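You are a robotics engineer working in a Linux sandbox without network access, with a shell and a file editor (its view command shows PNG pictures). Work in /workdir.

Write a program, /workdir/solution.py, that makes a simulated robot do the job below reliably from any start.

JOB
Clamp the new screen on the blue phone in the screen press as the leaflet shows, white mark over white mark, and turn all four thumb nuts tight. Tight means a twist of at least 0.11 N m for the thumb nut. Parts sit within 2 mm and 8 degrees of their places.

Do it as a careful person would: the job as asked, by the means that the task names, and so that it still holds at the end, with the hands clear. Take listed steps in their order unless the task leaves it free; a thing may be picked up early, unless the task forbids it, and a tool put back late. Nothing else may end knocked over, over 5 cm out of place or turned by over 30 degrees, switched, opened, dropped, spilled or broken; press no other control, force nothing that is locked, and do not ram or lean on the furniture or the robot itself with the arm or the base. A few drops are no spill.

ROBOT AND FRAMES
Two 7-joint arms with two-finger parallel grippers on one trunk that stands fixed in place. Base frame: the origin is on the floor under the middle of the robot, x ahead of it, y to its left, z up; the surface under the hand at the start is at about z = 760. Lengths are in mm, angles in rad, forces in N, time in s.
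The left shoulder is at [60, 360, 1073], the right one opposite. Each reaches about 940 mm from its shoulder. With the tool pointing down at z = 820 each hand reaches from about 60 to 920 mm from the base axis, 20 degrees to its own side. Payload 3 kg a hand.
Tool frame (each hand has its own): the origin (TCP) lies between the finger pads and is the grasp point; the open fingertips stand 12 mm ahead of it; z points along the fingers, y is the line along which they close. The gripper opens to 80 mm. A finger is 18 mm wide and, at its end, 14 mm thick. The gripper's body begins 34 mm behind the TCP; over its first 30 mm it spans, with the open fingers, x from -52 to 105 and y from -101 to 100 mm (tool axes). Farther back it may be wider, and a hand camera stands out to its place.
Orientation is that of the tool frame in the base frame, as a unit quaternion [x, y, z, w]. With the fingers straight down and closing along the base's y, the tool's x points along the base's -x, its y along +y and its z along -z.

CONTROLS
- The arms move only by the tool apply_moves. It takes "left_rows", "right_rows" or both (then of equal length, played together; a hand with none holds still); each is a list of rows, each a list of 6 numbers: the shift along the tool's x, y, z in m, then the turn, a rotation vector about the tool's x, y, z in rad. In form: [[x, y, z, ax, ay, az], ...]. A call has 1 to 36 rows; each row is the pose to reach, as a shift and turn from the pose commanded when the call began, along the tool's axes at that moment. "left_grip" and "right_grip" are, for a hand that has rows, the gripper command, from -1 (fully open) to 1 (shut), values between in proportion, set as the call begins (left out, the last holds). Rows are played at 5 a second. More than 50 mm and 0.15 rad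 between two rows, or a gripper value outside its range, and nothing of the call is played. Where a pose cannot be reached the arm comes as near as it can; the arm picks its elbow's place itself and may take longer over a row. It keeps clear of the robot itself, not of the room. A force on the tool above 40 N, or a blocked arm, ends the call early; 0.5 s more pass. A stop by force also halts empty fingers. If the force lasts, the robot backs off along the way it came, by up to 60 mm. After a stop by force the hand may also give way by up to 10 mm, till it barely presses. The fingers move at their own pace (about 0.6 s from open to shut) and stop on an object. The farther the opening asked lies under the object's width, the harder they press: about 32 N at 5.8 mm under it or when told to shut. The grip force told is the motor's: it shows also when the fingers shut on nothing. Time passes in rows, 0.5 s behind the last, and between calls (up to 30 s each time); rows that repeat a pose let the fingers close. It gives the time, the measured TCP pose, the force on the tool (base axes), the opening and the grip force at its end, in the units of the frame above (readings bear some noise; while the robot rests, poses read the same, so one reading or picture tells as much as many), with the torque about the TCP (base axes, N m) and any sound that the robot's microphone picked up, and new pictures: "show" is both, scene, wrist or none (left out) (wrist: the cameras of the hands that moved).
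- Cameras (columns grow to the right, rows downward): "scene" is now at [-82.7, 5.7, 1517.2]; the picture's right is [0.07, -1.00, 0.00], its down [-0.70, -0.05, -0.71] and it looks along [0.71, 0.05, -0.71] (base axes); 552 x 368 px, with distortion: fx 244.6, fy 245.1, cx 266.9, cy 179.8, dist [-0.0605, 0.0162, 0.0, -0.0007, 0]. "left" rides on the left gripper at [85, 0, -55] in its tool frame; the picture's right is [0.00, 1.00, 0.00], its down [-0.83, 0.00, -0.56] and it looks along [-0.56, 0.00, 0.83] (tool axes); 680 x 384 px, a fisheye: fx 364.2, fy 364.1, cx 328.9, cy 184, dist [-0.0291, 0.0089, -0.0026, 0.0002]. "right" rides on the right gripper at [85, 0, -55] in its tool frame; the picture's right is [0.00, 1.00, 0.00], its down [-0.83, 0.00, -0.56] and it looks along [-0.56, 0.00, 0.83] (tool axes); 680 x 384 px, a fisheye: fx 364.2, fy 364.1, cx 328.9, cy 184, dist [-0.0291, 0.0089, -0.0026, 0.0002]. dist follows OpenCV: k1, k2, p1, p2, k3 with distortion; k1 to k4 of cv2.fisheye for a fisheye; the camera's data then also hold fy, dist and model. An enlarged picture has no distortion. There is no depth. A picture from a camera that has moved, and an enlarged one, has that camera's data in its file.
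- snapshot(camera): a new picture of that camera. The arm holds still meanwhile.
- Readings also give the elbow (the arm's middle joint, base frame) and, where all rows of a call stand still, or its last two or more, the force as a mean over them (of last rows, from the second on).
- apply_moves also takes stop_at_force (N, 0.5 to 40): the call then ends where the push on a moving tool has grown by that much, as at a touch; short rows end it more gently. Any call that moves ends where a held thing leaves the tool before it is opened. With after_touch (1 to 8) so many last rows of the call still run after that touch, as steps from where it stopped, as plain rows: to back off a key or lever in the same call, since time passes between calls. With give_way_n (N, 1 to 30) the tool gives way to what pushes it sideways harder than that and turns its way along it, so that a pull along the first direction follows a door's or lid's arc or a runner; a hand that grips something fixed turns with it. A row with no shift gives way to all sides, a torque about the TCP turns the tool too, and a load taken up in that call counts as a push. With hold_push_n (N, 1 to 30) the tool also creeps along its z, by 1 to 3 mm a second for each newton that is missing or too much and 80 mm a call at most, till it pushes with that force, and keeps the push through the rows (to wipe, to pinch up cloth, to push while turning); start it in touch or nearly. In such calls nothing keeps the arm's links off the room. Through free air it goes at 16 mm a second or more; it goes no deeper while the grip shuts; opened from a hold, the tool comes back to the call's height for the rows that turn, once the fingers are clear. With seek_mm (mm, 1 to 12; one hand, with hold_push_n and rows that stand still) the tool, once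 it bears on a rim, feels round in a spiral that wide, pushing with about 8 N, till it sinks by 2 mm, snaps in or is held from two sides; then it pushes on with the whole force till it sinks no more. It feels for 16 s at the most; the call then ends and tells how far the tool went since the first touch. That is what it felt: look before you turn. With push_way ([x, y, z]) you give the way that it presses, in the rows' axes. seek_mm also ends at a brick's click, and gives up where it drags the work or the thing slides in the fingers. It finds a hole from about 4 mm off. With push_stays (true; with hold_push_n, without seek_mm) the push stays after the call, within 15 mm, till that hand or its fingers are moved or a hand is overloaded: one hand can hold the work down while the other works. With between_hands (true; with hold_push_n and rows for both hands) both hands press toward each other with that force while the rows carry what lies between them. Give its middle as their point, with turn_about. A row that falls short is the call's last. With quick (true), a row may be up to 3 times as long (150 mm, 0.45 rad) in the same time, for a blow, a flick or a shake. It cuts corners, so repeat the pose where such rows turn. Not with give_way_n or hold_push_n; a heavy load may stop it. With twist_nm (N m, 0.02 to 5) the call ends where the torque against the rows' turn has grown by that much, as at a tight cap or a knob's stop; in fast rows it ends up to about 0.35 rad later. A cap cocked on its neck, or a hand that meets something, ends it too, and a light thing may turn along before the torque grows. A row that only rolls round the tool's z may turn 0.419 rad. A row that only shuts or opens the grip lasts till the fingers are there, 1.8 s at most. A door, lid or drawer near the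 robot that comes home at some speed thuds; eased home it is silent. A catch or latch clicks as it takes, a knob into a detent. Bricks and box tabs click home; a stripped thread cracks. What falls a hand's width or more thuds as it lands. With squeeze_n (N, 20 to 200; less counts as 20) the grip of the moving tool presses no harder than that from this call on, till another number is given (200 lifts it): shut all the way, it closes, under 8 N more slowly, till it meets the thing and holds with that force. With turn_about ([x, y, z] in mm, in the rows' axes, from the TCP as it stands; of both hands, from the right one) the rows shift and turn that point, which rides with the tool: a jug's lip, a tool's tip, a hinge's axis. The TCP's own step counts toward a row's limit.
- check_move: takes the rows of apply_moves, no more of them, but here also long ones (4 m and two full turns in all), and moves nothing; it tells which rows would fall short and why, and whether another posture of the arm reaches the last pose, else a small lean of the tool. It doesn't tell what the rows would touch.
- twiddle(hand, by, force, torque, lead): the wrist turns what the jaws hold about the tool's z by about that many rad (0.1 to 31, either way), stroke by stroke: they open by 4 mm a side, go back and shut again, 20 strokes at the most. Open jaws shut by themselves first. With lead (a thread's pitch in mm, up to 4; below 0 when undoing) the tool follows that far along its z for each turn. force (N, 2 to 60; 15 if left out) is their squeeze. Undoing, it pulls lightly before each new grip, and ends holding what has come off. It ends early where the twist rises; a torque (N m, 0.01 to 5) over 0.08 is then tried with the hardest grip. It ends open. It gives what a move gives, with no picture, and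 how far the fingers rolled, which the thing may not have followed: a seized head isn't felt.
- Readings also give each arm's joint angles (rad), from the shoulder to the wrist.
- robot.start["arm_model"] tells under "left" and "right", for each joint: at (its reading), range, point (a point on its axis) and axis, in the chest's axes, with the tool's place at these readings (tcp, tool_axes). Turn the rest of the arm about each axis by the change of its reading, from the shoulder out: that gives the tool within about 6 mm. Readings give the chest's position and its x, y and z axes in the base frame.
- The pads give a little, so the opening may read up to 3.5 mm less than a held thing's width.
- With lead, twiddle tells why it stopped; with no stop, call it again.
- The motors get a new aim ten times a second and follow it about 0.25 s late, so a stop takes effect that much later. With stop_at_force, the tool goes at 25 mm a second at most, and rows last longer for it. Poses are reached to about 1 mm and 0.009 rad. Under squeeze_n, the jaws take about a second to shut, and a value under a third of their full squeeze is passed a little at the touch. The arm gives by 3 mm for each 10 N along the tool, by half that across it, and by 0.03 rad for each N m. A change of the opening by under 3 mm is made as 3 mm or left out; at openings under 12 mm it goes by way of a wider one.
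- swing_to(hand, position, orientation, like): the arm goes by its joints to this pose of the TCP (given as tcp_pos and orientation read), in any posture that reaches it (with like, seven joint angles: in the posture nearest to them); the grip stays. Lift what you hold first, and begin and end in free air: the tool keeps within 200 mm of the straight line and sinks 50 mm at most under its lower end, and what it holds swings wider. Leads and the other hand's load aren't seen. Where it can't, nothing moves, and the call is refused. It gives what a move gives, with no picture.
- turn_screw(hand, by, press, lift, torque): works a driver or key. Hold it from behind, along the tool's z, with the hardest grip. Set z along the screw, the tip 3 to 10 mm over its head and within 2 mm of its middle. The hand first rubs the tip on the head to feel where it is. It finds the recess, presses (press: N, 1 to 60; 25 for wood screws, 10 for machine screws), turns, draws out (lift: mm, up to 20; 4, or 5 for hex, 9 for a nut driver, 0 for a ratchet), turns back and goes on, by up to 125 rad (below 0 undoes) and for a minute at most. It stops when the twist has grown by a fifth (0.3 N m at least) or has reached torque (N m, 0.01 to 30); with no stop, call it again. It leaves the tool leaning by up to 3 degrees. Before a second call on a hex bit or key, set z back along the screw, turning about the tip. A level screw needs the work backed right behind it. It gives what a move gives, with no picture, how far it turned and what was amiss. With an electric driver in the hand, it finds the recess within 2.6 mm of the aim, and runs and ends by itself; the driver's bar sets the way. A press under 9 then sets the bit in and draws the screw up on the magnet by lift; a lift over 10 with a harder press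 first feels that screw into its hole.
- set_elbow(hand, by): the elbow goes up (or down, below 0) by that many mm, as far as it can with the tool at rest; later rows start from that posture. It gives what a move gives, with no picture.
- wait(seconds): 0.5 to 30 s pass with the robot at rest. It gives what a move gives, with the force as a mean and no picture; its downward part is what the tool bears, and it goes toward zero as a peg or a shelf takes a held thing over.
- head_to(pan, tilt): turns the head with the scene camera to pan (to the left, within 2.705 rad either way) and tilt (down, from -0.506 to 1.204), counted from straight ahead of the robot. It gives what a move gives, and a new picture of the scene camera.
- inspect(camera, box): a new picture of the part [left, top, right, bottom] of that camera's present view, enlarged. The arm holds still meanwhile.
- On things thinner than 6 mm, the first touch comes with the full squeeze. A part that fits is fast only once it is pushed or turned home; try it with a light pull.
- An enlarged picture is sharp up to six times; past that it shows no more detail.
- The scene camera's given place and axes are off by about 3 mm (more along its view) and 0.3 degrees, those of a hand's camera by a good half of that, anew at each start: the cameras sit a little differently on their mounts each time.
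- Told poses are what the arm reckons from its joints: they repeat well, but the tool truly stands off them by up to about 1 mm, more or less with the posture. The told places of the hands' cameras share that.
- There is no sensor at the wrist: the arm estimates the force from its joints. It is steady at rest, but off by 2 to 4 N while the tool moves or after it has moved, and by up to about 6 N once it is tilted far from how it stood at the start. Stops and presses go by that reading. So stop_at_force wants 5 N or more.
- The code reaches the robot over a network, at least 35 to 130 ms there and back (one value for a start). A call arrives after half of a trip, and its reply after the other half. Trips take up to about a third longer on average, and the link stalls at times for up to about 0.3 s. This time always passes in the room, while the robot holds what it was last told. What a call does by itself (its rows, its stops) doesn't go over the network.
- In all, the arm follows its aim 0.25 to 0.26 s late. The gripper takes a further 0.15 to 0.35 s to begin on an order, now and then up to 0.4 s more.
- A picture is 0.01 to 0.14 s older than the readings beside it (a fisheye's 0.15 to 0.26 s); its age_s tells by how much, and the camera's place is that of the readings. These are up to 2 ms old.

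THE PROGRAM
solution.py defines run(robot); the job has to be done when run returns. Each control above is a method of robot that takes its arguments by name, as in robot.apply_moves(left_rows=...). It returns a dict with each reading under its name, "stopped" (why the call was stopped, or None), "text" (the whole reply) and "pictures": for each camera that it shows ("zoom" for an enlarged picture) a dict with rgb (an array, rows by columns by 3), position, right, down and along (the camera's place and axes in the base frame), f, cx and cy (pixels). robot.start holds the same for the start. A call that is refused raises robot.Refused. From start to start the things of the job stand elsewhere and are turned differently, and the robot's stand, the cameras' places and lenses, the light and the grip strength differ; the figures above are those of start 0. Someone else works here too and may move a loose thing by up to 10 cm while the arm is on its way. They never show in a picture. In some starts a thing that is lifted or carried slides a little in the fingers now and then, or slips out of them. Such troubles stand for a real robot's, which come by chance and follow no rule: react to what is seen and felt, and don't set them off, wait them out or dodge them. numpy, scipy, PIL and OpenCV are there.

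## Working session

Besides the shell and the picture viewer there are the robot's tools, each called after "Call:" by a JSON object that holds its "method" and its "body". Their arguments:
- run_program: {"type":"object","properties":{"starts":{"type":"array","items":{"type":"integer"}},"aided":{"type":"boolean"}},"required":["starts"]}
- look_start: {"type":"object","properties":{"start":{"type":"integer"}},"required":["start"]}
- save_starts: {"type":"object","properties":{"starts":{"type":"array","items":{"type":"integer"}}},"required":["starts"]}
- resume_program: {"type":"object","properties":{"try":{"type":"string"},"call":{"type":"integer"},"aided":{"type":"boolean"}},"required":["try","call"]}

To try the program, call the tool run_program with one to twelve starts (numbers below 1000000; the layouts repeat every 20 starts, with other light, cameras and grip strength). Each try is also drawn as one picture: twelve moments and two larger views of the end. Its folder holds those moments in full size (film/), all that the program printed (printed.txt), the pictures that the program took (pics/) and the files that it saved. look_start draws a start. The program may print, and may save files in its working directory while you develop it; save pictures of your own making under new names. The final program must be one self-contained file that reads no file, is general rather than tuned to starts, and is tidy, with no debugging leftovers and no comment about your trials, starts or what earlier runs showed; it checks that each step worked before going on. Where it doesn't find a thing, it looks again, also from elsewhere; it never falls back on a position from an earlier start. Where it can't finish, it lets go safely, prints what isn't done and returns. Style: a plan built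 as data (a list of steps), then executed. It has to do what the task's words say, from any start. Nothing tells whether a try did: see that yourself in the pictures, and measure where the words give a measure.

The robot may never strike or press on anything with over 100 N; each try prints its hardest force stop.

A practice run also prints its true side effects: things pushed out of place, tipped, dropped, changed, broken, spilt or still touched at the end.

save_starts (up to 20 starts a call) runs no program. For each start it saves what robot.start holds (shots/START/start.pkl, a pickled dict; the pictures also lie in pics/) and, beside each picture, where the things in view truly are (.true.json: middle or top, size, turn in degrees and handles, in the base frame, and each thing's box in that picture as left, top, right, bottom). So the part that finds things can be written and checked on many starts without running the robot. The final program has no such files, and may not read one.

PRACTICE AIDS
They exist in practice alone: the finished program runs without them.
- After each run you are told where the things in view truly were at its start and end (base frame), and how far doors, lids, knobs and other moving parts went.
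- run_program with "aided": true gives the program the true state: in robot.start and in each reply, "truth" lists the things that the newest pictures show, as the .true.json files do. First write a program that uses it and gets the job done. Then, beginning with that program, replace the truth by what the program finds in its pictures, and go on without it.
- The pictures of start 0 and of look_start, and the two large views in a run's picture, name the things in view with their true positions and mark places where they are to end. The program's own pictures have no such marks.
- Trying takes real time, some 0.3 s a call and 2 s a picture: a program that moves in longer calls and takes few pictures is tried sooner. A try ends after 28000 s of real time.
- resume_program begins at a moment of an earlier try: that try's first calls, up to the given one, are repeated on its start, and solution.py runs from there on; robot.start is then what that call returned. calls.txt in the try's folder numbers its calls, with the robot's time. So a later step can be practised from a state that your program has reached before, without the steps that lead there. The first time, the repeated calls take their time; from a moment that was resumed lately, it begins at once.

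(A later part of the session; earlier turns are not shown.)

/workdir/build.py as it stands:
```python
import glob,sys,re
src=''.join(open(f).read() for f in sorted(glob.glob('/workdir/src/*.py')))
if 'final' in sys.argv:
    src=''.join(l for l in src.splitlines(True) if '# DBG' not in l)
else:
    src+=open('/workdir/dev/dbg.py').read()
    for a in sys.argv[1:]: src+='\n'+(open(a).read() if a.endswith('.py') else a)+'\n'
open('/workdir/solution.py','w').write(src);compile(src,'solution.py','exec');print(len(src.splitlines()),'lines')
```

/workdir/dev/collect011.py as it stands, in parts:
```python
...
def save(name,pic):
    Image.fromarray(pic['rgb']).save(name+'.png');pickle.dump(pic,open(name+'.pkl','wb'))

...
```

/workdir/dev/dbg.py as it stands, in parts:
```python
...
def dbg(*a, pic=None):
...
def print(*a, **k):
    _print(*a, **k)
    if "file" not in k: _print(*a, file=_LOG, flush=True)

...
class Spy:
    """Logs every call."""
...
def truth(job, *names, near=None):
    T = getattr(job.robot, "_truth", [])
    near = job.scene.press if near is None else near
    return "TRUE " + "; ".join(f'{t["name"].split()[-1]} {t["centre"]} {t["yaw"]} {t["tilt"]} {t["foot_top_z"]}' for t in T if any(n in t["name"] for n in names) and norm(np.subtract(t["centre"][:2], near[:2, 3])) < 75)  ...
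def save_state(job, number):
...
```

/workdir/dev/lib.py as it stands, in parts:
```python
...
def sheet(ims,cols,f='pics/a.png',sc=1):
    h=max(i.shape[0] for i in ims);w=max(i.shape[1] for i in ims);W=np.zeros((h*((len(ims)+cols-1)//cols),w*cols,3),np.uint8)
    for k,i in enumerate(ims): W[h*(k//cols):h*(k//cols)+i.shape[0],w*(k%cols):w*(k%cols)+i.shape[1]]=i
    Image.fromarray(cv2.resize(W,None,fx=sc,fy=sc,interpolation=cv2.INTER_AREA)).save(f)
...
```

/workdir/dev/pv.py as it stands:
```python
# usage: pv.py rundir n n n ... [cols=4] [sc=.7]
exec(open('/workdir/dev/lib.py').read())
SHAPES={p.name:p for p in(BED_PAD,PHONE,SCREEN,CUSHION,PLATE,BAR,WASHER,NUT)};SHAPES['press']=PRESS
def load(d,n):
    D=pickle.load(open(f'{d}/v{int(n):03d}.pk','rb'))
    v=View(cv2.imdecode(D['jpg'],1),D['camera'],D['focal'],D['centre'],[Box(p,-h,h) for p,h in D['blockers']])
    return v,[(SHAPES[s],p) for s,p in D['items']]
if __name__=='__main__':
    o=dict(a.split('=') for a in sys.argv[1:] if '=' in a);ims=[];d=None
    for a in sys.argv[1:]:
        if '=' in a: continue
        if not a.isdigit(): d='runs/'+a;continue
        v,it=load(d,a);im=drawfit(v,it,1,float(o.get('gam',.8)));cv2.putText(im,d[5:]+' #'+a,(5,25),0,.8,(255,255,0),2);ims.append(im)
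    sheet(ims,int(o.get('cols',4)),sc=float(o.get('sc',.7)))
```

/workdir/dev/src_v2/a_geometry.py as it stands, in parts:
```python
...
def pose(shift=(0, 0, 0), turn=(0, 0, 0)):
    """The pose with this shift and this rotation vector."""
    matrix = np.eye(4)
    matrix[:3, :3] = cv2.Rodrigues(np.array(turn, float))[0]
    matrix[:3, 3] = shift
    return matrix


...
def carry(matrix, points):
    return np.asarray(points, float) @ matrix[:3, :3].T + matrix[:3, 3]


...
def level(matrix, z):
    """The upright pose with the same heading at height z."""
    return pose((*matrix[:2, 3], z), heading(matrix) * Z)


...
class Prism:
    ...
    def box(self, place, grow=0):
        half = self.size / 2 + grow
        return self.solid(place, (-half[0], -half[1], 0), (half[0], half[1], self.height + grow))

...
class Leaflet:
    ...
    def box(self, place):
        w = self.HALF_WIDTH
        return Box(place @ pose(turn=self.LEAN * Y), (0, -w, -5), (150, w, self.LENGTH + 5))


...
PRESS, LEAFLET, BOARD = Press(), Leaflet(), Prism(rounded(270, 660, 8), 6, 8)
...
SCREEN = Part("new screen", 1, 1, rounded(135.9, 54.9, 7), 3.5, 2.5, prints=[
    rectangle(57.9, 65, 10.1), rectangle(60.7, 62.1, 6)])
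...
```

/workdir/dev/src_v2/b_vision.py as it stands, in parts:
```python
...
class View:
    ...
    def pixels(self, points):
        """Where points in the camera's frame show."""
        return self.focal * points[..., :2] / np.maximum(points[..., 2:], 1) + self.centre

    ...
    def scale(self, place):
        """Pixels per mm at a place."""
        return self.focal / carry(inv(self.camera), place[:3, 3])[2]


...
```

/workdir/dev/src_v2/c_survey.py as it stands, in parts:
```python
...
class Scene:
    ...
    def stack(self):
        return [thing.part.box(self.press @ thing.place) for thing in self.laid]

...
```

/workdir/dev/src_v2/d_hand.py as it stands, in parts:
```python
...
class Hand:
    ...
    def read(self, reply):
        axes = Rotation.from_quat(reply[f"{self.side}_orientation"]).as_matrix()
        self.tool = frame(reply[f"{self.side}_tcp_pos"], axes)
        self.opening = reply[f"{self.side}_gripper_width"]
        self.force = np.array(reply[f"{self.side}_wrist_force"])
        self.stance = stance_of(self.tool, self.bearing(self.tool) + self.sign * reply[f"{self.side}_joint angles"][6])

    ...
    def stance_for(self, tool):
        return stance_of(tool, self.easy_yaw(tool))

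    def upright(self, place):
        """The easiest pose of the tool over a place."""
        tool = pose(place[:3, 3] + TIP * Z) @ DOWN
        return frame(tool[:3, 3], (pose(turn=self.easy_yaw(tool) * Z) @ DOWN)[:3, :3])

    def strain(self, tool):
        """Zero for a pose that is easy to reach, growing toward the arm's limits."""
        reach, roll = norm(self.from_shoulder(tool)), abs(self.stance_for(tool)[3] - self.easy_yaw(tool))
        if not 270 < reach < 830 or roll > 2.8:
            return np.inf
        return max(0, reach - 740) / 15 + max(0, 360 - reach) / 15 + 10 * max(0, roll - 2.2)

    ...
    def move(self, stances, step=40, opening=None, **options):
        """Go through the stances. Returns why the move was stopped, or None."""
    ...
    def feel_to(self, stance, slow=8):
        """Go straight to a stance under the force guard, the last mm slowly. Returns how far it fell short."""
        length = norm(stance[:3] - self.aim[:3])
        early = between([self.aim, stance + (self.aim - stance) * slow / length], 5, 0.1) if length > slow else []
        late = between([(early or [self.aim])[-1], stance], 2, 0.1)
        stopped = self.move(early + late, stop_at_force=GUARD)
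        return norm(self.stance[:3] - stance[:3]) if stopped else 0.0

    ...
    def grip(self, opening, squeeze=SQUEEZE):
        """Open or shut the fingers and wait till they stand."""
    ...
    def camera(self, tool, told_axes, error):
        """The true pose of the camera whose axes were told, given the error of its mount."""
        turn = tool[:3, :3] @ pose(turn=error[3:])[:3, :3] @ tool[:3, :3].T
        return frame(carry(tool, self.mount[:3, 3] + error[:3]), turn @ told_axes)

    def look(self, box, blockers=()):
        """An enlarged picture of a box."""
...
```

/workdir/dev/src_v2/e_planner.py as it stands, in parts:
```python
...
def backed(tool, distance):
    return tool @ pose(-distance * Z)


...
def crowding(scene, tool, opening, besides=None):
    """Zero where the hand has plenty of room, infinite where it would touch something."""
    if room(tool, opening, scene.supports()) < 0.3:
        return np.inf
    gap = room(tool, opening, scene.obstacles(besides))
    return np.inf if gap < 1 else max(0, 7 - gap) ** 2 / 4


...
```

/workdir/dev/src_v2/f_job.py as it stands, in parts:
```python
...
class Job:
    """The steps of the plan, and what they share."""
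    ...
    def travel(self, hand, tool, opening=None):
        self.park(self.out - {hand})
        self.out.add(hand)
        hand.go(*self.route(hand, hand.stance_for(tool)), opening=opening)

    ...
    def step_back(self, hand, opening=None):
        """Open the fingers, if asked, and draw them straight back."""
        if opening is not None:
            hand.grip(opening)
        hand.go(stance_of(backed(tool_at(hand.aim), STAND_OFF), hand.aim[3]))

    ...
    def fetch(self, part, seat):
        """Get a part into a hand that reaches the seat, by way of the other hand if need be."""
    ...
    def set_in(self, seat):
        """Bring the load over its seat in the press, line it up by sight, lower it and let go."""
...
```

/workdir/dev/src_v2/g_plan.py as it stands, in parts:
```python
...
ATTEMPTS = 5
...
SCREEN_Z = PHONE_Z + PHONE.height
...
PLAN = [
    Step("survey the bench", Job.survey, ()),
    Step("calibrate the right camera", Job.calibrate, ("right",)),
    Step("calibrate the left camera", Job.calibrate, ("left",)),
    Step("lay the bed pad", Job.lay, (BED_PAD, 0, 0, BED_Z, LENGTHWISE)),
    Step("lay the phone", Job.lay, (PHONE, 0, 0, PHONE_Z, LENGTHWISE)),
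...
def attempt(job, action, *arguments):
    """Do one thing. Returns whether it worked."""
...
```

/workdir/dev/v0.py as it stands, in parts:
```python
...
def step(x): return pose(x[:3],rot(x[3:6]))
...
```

View /workdir/pics/a.png

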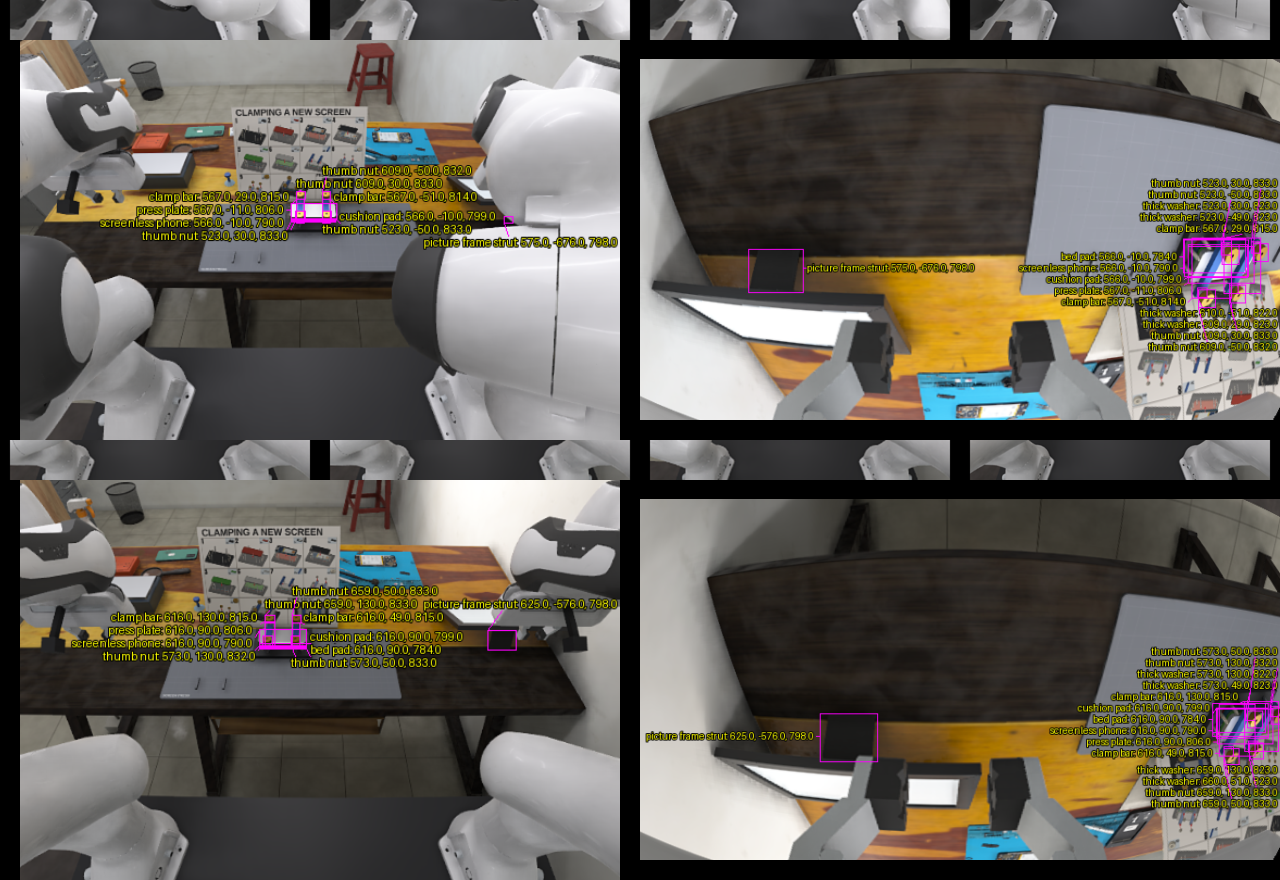

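```bash
cd /workdir && python3 - <<'EOF'
import re,glob
for f in sorted(glob.glob('runs/026_*/log.txt')):
    out={};step=''
    for l in open(f):
        if l.startswith('=='): step=l
        if 'TRUE' in l:
            for m in re.finditer(r'(\w+) \[([-\d., ]+)\] (-?[\d.]+) (\d+) \[([\d.]+), ([\d.]+)\]',l):
                key={'5':'screen','6':'pad','7':'plate','9':'bar','13':'washer'}.get(step.split()[1])
                if key==m[1]: out.setdefault(key,[]).append(f"{m[5][1:3]}-{m[6][1:3]}/{m[4]}")
    print(f[9:16],*[f"{k} {' '.join(v[-4 if k=='washer' else -2 if k in('bar','pad') else -1:])} |" for k,v in out.items()])
EOF
python3 - <<'EOF'
exec(open('/workdir/dev/pv.py').read().split("if __name__")[0])
v,it=load('/workdir/runs/026_start42',7)
im=v.rgb[50:200,140:330]
a=cv2.resize(im,None,fx=4,fy=4,interpolation=cv2.INTER_CUBIC)
b=cv2.resize(v.rgb[460:610,190:380],None,fx=4,fy=4,interpolation=cv2.INTER_CUBIC)
Image.fromarray(np.hstack([a,b])).save('/workdir/pics/a.png');print(v.scale(it[0][1]))
EOF
```

```text
start32 screen 95-00/1 | pad 82-87/0 98-05/2 | plate 03-12/2 | bar 10-23/2 10-23/2 | washer 22-29/2 20-27/2 20-27/2 22-29/2 |
start39 screen 94-00/1 | pad 82-87/0 98-05/1 | plate 03-13/1 | bar 12-22/1 11-21/1 | washer 22-28/1 22-28/1 21-27/1 21-27/1 |
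start40 screen 96-99/0 | pad 82-87/0 99-04/0 | plate 04-12/0 | bar 12-22/0 12-22/0 | washer 22-28/0 22-28/0 22-28/0 22-28/0 |
start41 screen 94-00/1 | pad 82-87/0 99-05/0 | plate 04-12/0 | bar 12-22/0 12-22/0 | washer 22-28/0 22-28/0 22-28/0 22-28/0 |
start42 screen 96-99/0 | pad 82-87/0 99-04/0 | plate 04-12/0 | bar 12-22/0 12-22/0 | washer 22-28/0 22-28/0 22-28/0 22-28/0 |
start43 screen 94-00/1 | pad 82-87/0 98-05/1 | plate 03-13/1 | bar 12-22/1 11-21/1 | washer 21-27/1 22-28/1 22-28/1 21-27/1 |
start44 screen 94-00/1 | pad 82-87/0 98-05/1 | plate 03-13/1 | bar 12-22/1 11-21/1 | washer 22-28/1 21-27/1 21-27/1 22-28/1 |
start45 screen 95-00/1 | pad 82-87/0 98-05/1 | plate 03-13/1 | bar 10-23/2 10-23/2 | washer 22-29/2 20-27/2 20-27/2 22-29/2 |
start46 screen 94-00/1 | pad 82-87/0 98-05/1 | plate 03-13/1 | bar 12-22/1 11-21/1 | washer 22-28/1 21-27/1 22-28/1 21-27/1 |
start47 screen 94-00/1 | pad 82-87/0 99-05/1 | plate 03-13/1 | bar 11-22/1 11-23/1 | washer 22-29/1 23-29/1 20-27/1 21-27/1 |
start48 screen 94-00/2 | pad 82-87/0 98-05/2 | plate 03-13/1 | bar 10-23/2 10-23/2 | washer 22-29/2 20-27/2 22-29/2 20-27/2 |
start49 screen 95-00/1 | pad 82-87/0 98-05/1 | plate 03-13/1 | bar 11-21/1 12-22/1 | washer 22-28/1 21-27/1 21-27/1 22-28/1 |
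4.099964268378825
```

View /workdir/pics/a.png

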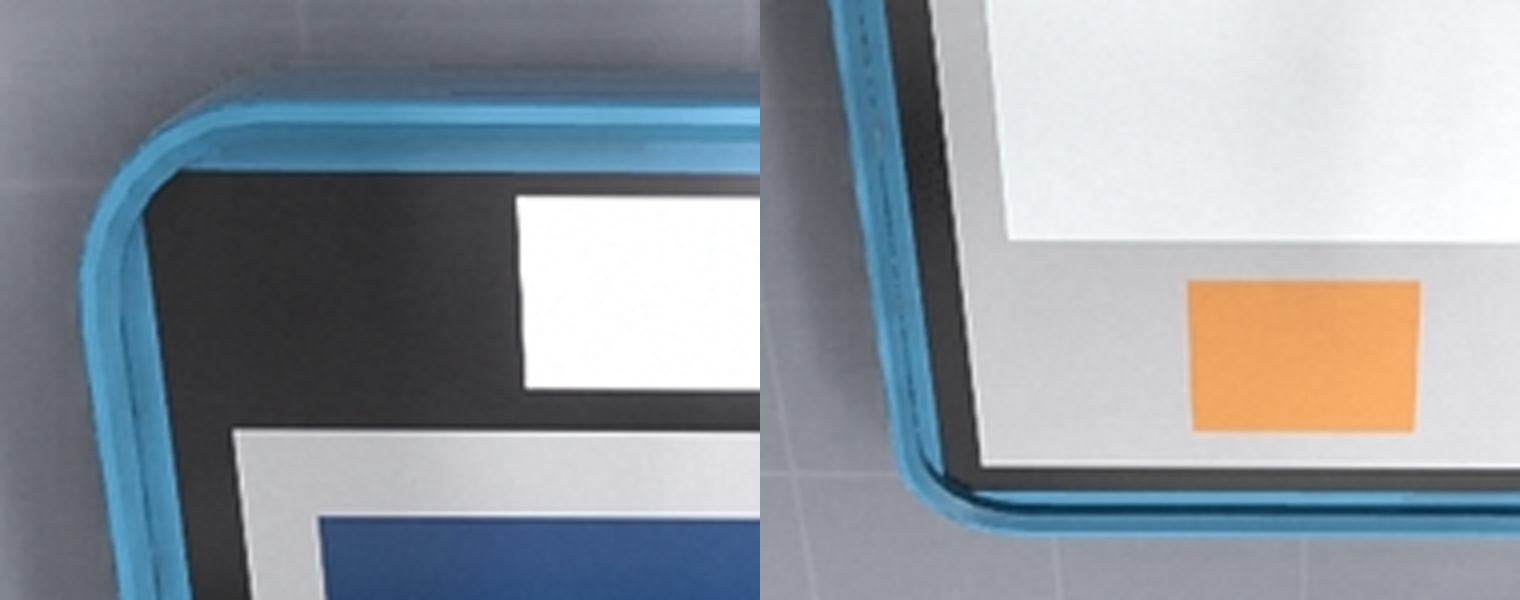

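```bash
cd /workdir && grep "^view 2" runs/033_start2[1247]/log.txt | cut -c1-120; cat > dev/s5.py <<'EOF'
exec(open('/workdir/dev/pv.py').read().split("if __name__")[0])
import re
ims=[]
for s,k in [(24,2),(21,2)]:
    d=f'/workdir/runs/033_start{s}'
    ns=[l.split('#')[-1] for l in open(d+'/log.txt') if l.startswith(f'view {k}')]
    for n in ns:
        v,it=load(d,n)
        P=it[1][1]
        xs,ys=np.meshgrid(np.arange(38,-38,-.125),np.arange(78,-78,-.125),indexing='xy')
        g=np.stack([xs,ys,np.full_like(xs,30)],-1)
        at=v.pixels(carry(inv(v.camera)@P,g)).astype(np.float32)
        im=cv2.remap(v.rgb,at,None,cv2.INTER_CUBIC)
        im=(255*(im/255.)**.7).astype(np.uint8)
        print(s,carry(inv(P),v.camera[:3,3]),v.scale(P))
        ims.append(im)
sheet(ims,4,sc=.66)
EOF
python3 dev/s5.py
```

```text
runs/033_start21/log.txt:view 2 [616.67  90.55 766.  ] h 0.1 t 0.0 #28
runs/033_start21/log.txt:view 2 [616.67  90.55 766.  ] h 0.1 t 0.0 #29
runs/033_start22/log.txt:view 2 [567.19  -9.21 766.  ] h 0.0 t 0.0 #22
runs/033_start22/log.txt:view 2 [567.19  -9.21 766.  ] h 0.0 t 0.0 #23
runs/033_start24/log.txt:view 2 [666.96  90.74 766.  ] h -0.3 t 0.0 #20
runs/033_start24/log.txt:view 2 [666.96  90.74 766.  ] h -0.3 t 0.0 #21
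runs/033_start27/log.txt:view 2 [566.63 140.69 766.  ] h 0.1 t 0.0 #20
runs/033_start27/log.txt:view 2 [566.63 140.69 766.  ] h 0.1 t 0.0 #21
24 [-81.97  63.32 172.8 ] 1.7180912982309249
24 [ 20.09 103.92 173.5 ] 2.580242448718714
21 [-78.77  61.92 173.35] 1.7664418013478647
21 [ 24.94  98.23 173.98] 2.6269470538625677
```

View /workdir/pics/a.png

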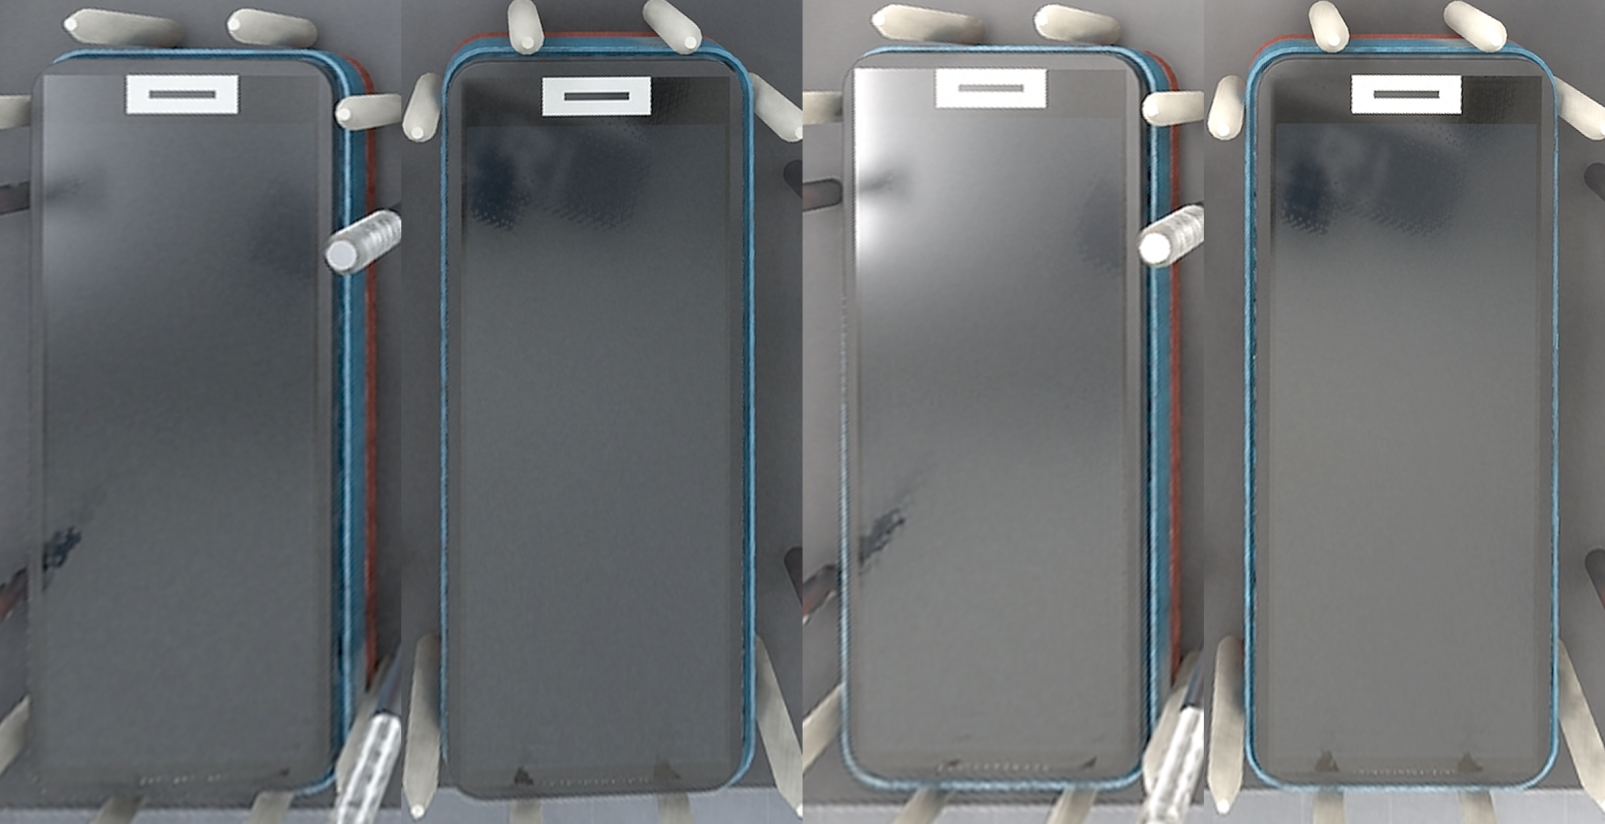

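```bash
cd /workdir && cat > dev/x_rub.py <<'EOF'
def slide(job, hand, at, shift, push):
    top = hand.upright(pose(at))
    def effort(tool):
        return hand.strain(tool) + crowding(job.scene, tool, 4, job.scene.loose[-1])
    tool = min((top @ pose(turn=angle * Z) for angle in (0, 0.5, -0.5, 1, -1, 1.5)), key=effort)
    job.travel(hand, backed(tool, 25), opening=4)
    hand.grip(4)
    hand.feel_to(hand.stance_for(backed(tool, 2)))
    start = hand.aim
    s = hand.move([start] * 5 + [start + (*shift, 0, 0, 0, 0)] * 3, step=0.7, hold_push_n=push)
    dbg("slid", shift, s, (hand.stance - start)[:3], hand.force)
    hand.aim = hand.stance
    job.step_back(hand)

def run(robot):
    robot = Spy(robot)
    job = Job(robot)
    for step in PLAN[:5]:
        any((k == 0 or attempt(job, Job.recover)) and attempt(job, step.action, *step.arguments) for k in range(ATTEMPTS))
    scene = job.scene
    dbg("==", save_state(job, 26))
    seat = level(scene.laid[-1].place, SCREEN_Z)
    job.fetch(SCREEN, scene.press @ seat)
    hand = job.load.hand
    thing = job.set_in(pose((1.0, 1.3, 0)) @ seat)
    home = hand.tool.copy()
    def status(k):
        job.travel(hand, home, opening=70)
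        view = hand.look(SCREEN.box(scene.press @ seat, 8))
        dbg("truth", k, truth(job, "screen", "phone"), pic=(view, [(SCREEN, scene.press @ seat), (PRESS, scene.press)]))
    status(0)
    for k, (at, shift, push) in enumerate([((-8, -20), (-6, -6), 8), ((-8, -20), (-6, -6), 16), ((0, -10), (0, -10), 5), ((-5, 0), (-10, 0), 5)]):
        slide(job, hand, carry(scene.press, (*at, SCREEN_Z + 3)), shift, push)
        status(k + 1)
EOF
python3 build.py dev/x_rub.py
```

```text
1594 lines
```

Call:
{"method": "run_program", "body": {"starts": [22,24,28], "aided": true}}

```text
start 22: the program ran to its end; ended at 299 s after 186 calls; force stops 1, the hardest at 40 N; side effects: none; picture: runs/034_start22/film.png
truly, at the start (base frame, mm): bed pad middle [591.0, 185.0, 775.0], turned -90.0 degrees; screenless phone middle [505.0, 185.0, 771.0], turned -90.0 degrees; new screen middle [419.0, 185.0, 775.0], turned -90.0 degrees; cushion pad middle [591.0, -205.0, 775.0], turned -90.0 degrees; press plate middle [505.0, -205.0, 770.0], turned -90.0 degrees; clamp bar middle [525.0, 292.0, 771.0], turned -90.0 degrees; clamp bar middle [584.0, -331.0, 771.0], turned 57.0 degrees; thick washer middle [363.0, -53.0, 766.0], turned 112.0 degrees; thick washer middle [366.0, 15.0, 767.0], turned -110.0 degrees; thick washer middle [440.0, 302.0, 769.0], turned 166.0 degrees; thick washer middle [441.0, -128.0, 769.0], turned 171.0 degrees; thumb nut middle [410.0, -86.0, 773.0], turned 1.0 degrees; thumb nut middle [462.0, -41.0, 773.0], turned 113.0 degrees; thumb nut middle [378.0, -173.0, 773.0], turned 147.0 degrees; thumb nut middle [500.0, -305.0, 773.0], turned 2.0 degrees; suction cup middle [750.0, 290.0, 781.0], turned 90.0 degrees
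truly, at the end (base frame, mm): bed pad middle [566.0, -10.0, 784.0], turned -90.0 degrees; screenless phone middle [566.0, -11.0, 792.0], turned -90.0 degrees; new screen middle [566.0, -10.0, 797.0], turned -90.0 degrees; cushion pad middle [591.0, -205.0, 775.0], turned -90.0 degrees; press plate middle [505.0, -205.0, 770.0], turned -90.0 degrees; clamp bar middle [525.0, 292.0, 771.0], turned -90.0 degrees; clamp bar middle [584.0, -331.0, 771.0], turned 57.0 degrees; thick washer middle [362.0, -53.0, 766.0], turned 111.0 degrees; thick washer middle [366.0, 15.0, 767.0], turned -109.0 degrees; thick washer middle [440.0, 302.0, 769.0], turned 165.0 degrees; thick washer middle [441.0, -128.0, 769.0], turned 171.0 degrees; thumb nut middle [410.0, -86.0, 773.0], turned 0.0 degrees; thumb nut middle [462.0, -41.0, 773.0], turned 113.0 degrees; thumb nut middle [378.0, -173.0, 773.0], turned 147.0 degrees; thumb nut middle [500.0, -305.0, 773.0], turned 2.0 degrees; screen press middle [567.0, -10.0, 801.0], turned -90.0 degrees
truly, parts that move: picture frame strut turns from -88 (shut) to 0 (open) degrees: 0 at the start, 0 to 0 on the way, 0 at the end
Setback: the blue phone is not where it was.
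Setback: the left arm was stopped: stopped in row 11 (left hand): the force on the tool passed its limit at 40 N (the readings are from after the stop); the commanded pose is now the measured one.

start 24: the program ran to its end; ended at 205 s after 142 calls; force stops 0; side effects: none; picture: runs/034_start24/film.png
truly, at the start (base frame, mm): bed pad middle [691.0, 285.0, 775.0], turned -90.0 degrees; screenless phone middle [605.0, 285.0, 771.0], turned -90.0 degrees; new screen middle [519.0, 285.0, 775.0], turned -90.0 degrees; cushion pad middle [691.0, -105.0, 775.0], turned -90.0 degrees; press plate middle [605.0, -105.0, 770.0], turned -90.0 degrees; clamp bar middle [602.0, 424.0, 771.0], turned 50.0 degrees; clamp bar middle [685.0, -226.0, 771.0], turned 78.0 degrees; thick washer middle [476.0, 163.0, 769.0], turned -170.0 degrees; thick washer middle [564.0, 142.0, 769.0], turned -58.0 degrees; thick washer middle [570.0, 99.0, 769.0], turned 81.0 degrees; thick washer middle [483.0, -28.0, 769.0], turned 6.0 degrees; thumb nut middle [462.0, 19.0, 769.0], turned 25.0 degrees; thumb nut middle [506.0, -106.0, 773.0], turned 37.0 degrees; thumb nut middle [514.0, 139.0, 773.0], turned -169.0 degrees; thumb nut middle [519.0, 59.0, 773.0], turned 40.0 degrees; screen press middle [667.0, 90.0, 801.0], turned -90.0 degrees
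truly, at the end (base frame, mm): bed pad middle [667.0, 90.0, 784.0], turned -90.0 degrees; screenless phone middle [667.0, 89.0, 792.0], turned -90.0 degrees; new screen middle [666.0, 90.0, 797.0], turned -90.0 degrees; cushion pad middle [691.0, -105.0, 775.0], turned -90.0 degrees; press plate middle [605.0, -105.0, 770.0], turned -90.0 degrees; clamp bar middle [603.0, 426.0, 770.0], turned 52.0 degrees; clamp bar middle [685.0, -226.0, 771.0], turned 78.0 degrees; thick washer middle [476.0, 163.0, 769.0], turned -170.0 degrees; thick washer middle [564.0, 142.0, 769.0], turned -58.0 degrees; thick washer middle [570.0, 99.0, 769.0], turned 81.0 degrees; thick washer middle [483.0, -28.0, 769.0], turned 6.0 degrees; thumb nut middle [462.0, 19.0, 769.0], turned 25.0 degrees; thumb nut middle [506.0, -106.0, 773.0], turned 37.0 degrees; thumb nut middle [514.0, 139.0, 773.0], turned -169.0 degrees; thumb nut middle [519.0, 59.0, 773.0], turned 40.0 degrees; screen press middle [667.0, 90.0, 801.0], turned -90.0 degrees
truly, parts that move: picture frame strut turns from -88 (shut) to 0 (open) degrees: 0 at the start, 0 to 0 on the way, 0 at the end

start 28: the program ran to its end; ended at 208 s after 149 calls; force stops 0; side effects: none; picture: runs/034_start28/film.png
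truly, at the start (base frame, mm): bed pad middle [641.0, 285.0, 775.0], turned -90.0 degrees; screenless phone middle [555.0, 285.0, 771.0], turned -90.0 degrees; new screen middle [469.0, 285.0, 775.0], turned -90.0 degrees; cushion pad middle [641.0, -105.0, 775.0], turned -90.0 degrees; press plate middle [555.0, -105.0, 770.0], turned -90.0 degrees; clamp bar middle [570.0, 430.0, 769.0], turned -82.0 degrees; clamp bar middle [651.0, -244.0, 771.0], turned 164.0 degrees; thick washer middle [457.0, -13.0, 769.0], turned 131.0 degrees; thick washer middle [445.0, -88.0, 769.0], turned -22.0 degrees; thick washer middle [487.0, -114.0, 769.0], turned -41.0 degrees; thick washer middle [478.0, -233.0, 769.0], turned -132.0 degrees; thumb nut middle [675.0, 398.0, 773.0], turned -5.0 degrees; thumb nut middle [432.0, 141.0, 773.0], turned 35.0 degrees; thumb nut middle [510.0, 63.0, 773.0], turned -90.0 degrees; thumb nut middle [407.0, 56.0, 767.0], turned -141.0 degrees; leaflet middle [795.0, 130.0, 893.0], turned -90.0 degrees
truly, at the end (base frame, mm): bed pad middle [617.0, 89.0, 784.0], turned -90.0 degrees; screenless phone middle [616.0, 89.0, 792.0], turned -90.0 degrees; new screen middle [617.0, 89.0, 797.0], turned -90.0 degrees; cushion pad middle [641.0, -105.0, 775.0], turned -90.0 degrees; press plate middle [555.0, -105.0, 770.0], turned -90.0 degrees; clamp bar middle [570.0, 431.0, 768.0], turned -83.0 degrees; clamp bar middle [652.0, -244.0, 771.0], turned 163.0 degrees; thick washer middle [457.0, -13.0, 769.0], turned 131.0 degrees; thick washer middle [445.0, -88.0, 769.0], turned -22.0 degrees; thick washer middle [487.0, -114.0, 769.0], turned -41.0 degrees; thick washer middle [478.0, -233.0, 769.0], turned -132.0 degrees; thumb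 nut middle [675.0, 398.0, 773.0], turned -5.0 degrees; thumb nut middle [432.0, 141.0, 773.0], turned 35.0 degrees; thumb nut middle [510.0, 63.0, 773.0], turned -90.0 degrees; thumb nut middle [407.0, 56.0, 767.0], turned -141.0 degrees; screen press middle [617.0, 90.0, 801.0], turned -90.0 degrees
truly, parts that move: picture frame strut turns from -88 (shut) to 0 (open) degrees: 0 at the start, 0 to 0 on the way, 0 at the end
```

```bash
cd /workdir; for d in runs/034*; do echo $d; grep -E "^(== c|truth|slid|Setback)" $d/log.txt | sed 's/; press.*#/ #/; s/TRUE //' | cut -c1-170; done
```

```text
runs/034_start22
Setback: the blue phone is not where it was.
Setback: the left arm was stopped: stopped in row 11 (left hand): the force on the tool passed its limit at 40 N (the readings are from after the stop); the commanded pos
== call 122 clock 209.7 
truth 0 phone [568.0, -10.0, 792.0] -90.0 0 [787.0, 796.0]; screen [568.0, -8.0, 797.0] -90.0 1 [794.0, 800.0] #26
slid (-6, -6) None [-3.79 -5.18 -2.2 ] [1.7 3.1 8.6] 
truth 1 phone [567.0, -11.0, 792.0] -90.0 0 [787.0, 796.0]; screen [566.0, -10.0, 797.0] -90.0 1 [794.0, 800.0] #27
slid (-6, -6) None [-2.79 -3.98 -3.5 ] [ 5.6  7.6 15. ] 
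truth 2 phone [567.0, -11.0, 792.0] -90.0 0 [787.0, 796.0]; screen [567.0, -10.0, 797.0] -90.0 1 [794.0, 800.0] #28
slid (0, -10) None [ 0.1 -9.5 -0.5] [1.6 4.7 4.2] 
truth 3 phone [567.0, -11.0, 792.0] -90.0 0 [787.0, 796.0]; screen [567.0, -10.0, 797.0] -90.0 1 [794.0, 800.0] #29
slid (-10, 0) None [-9.8  -0.28 -1.8 ] [3.2 0.  4.5] 
truth 4 phone [566.0, -11.0, 792.0] -90.0 0 [787.0, 796.0]; screen [566.0, -10.0, 797.0] -90.0 1 [794.0, 800.0] #30
runs/034_start24
== call 79 clock 114.7 
truth 0 phone [667.0, 90.0, 792.0] -90.0 0 [787.0, 796.0]; screen [668.0, 91.0, 797.0] -90.0 1 [794.0, 800.0] #16
slid (-6, -6) None [-3.6  -5.01 -2.7 ] [1.5 4.8 7.6] 
truth 1 phone [667.0, 90.0, 792.0] -90.0 0 [787.0, 796.0]; screen [666.0, 90.0, 797.0] -90.0 1 [794.0, 800.0] #17
slid (-6, -6) None [-0.3 -1.6 -1.5] [ 6.3  9.9 15.8] 
truth 2 phone [667.0, 89.0, 792.0] -90.0 0 [787.0, 796.0]; screen [666.0, 90.0, 797.0] -90.0 1 [794.0, 800.0] #18
slid (0, -10) None [ 0.4 -9.4 -0.1] [1.1 2.8 3.5] 
truth 3 phone [667.0, 89.0, 792.0] -90.0 0 [787.0, 796.0]; screen [667.0, 90.0, 797.0] -90.0 1 [794.0, 800.0] #19
slid (-10, 0) None [-8.64 -0.   -1.8 ] [3.8 0.8 5.4] 
truth 4 phone [667.0, 89.0, 792.0] -90.0 0 [787.0, 796.0]; screen [666.0, 90.0, 797.0] -90.0 1 [794.0, 800.0] #20
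runs/034_start28
== call 79 clock 113.6 
truth 0 phone [617.0, 90.0, 792.0] -90.0 0 [787.0, 796.0]; screen [618.0, 92.0, 798.0] -90.0 2 [794.0, 802.0] #16
slid (-6, -6) None [-3.47 -4.17 -3.2 ] [4.9 3.6 7.2] 
truth 1 phone [616.0, 89.0, 792.0] -90.0 0 [787.0, 796.0]; screen [617.0, 89.0, 797.0] -90.0 2 [794.0, 800.0] #17
slid (-6, -6) None [-1.77 -2.67 -3.7 ] [ 4.5  8.8 15.4] 
truth 2 phone [616.0, 89.0, 792.0] -90.0 0 [787.0, 796.0]; screen [617.0, 89.0, 797.0] -90.0 2 [794.0, 800.0] #18
slid (0, -10) None [-0.1 -9.4 -0.6] [0.8 0.8 3.8] 
truth 3 phone [617.0, 89.0, 792.0] -90.0 0 [787.0, 796.0]; screen [618.0, 89.0, 797.0] -90.0 2 [794.0, 800.0] #19
slid (-10, 0) None [-8.85 -0.27 -2.8 ] [ 2.1 -1.3  4.6] 
truth 4 phone [616.0, 89.0, 792.0] -90.0 0 [787.0, 796.0]; screen [617.0, 89.0, 797.0] -90.0 2 [794.0, 800.0] #20
```

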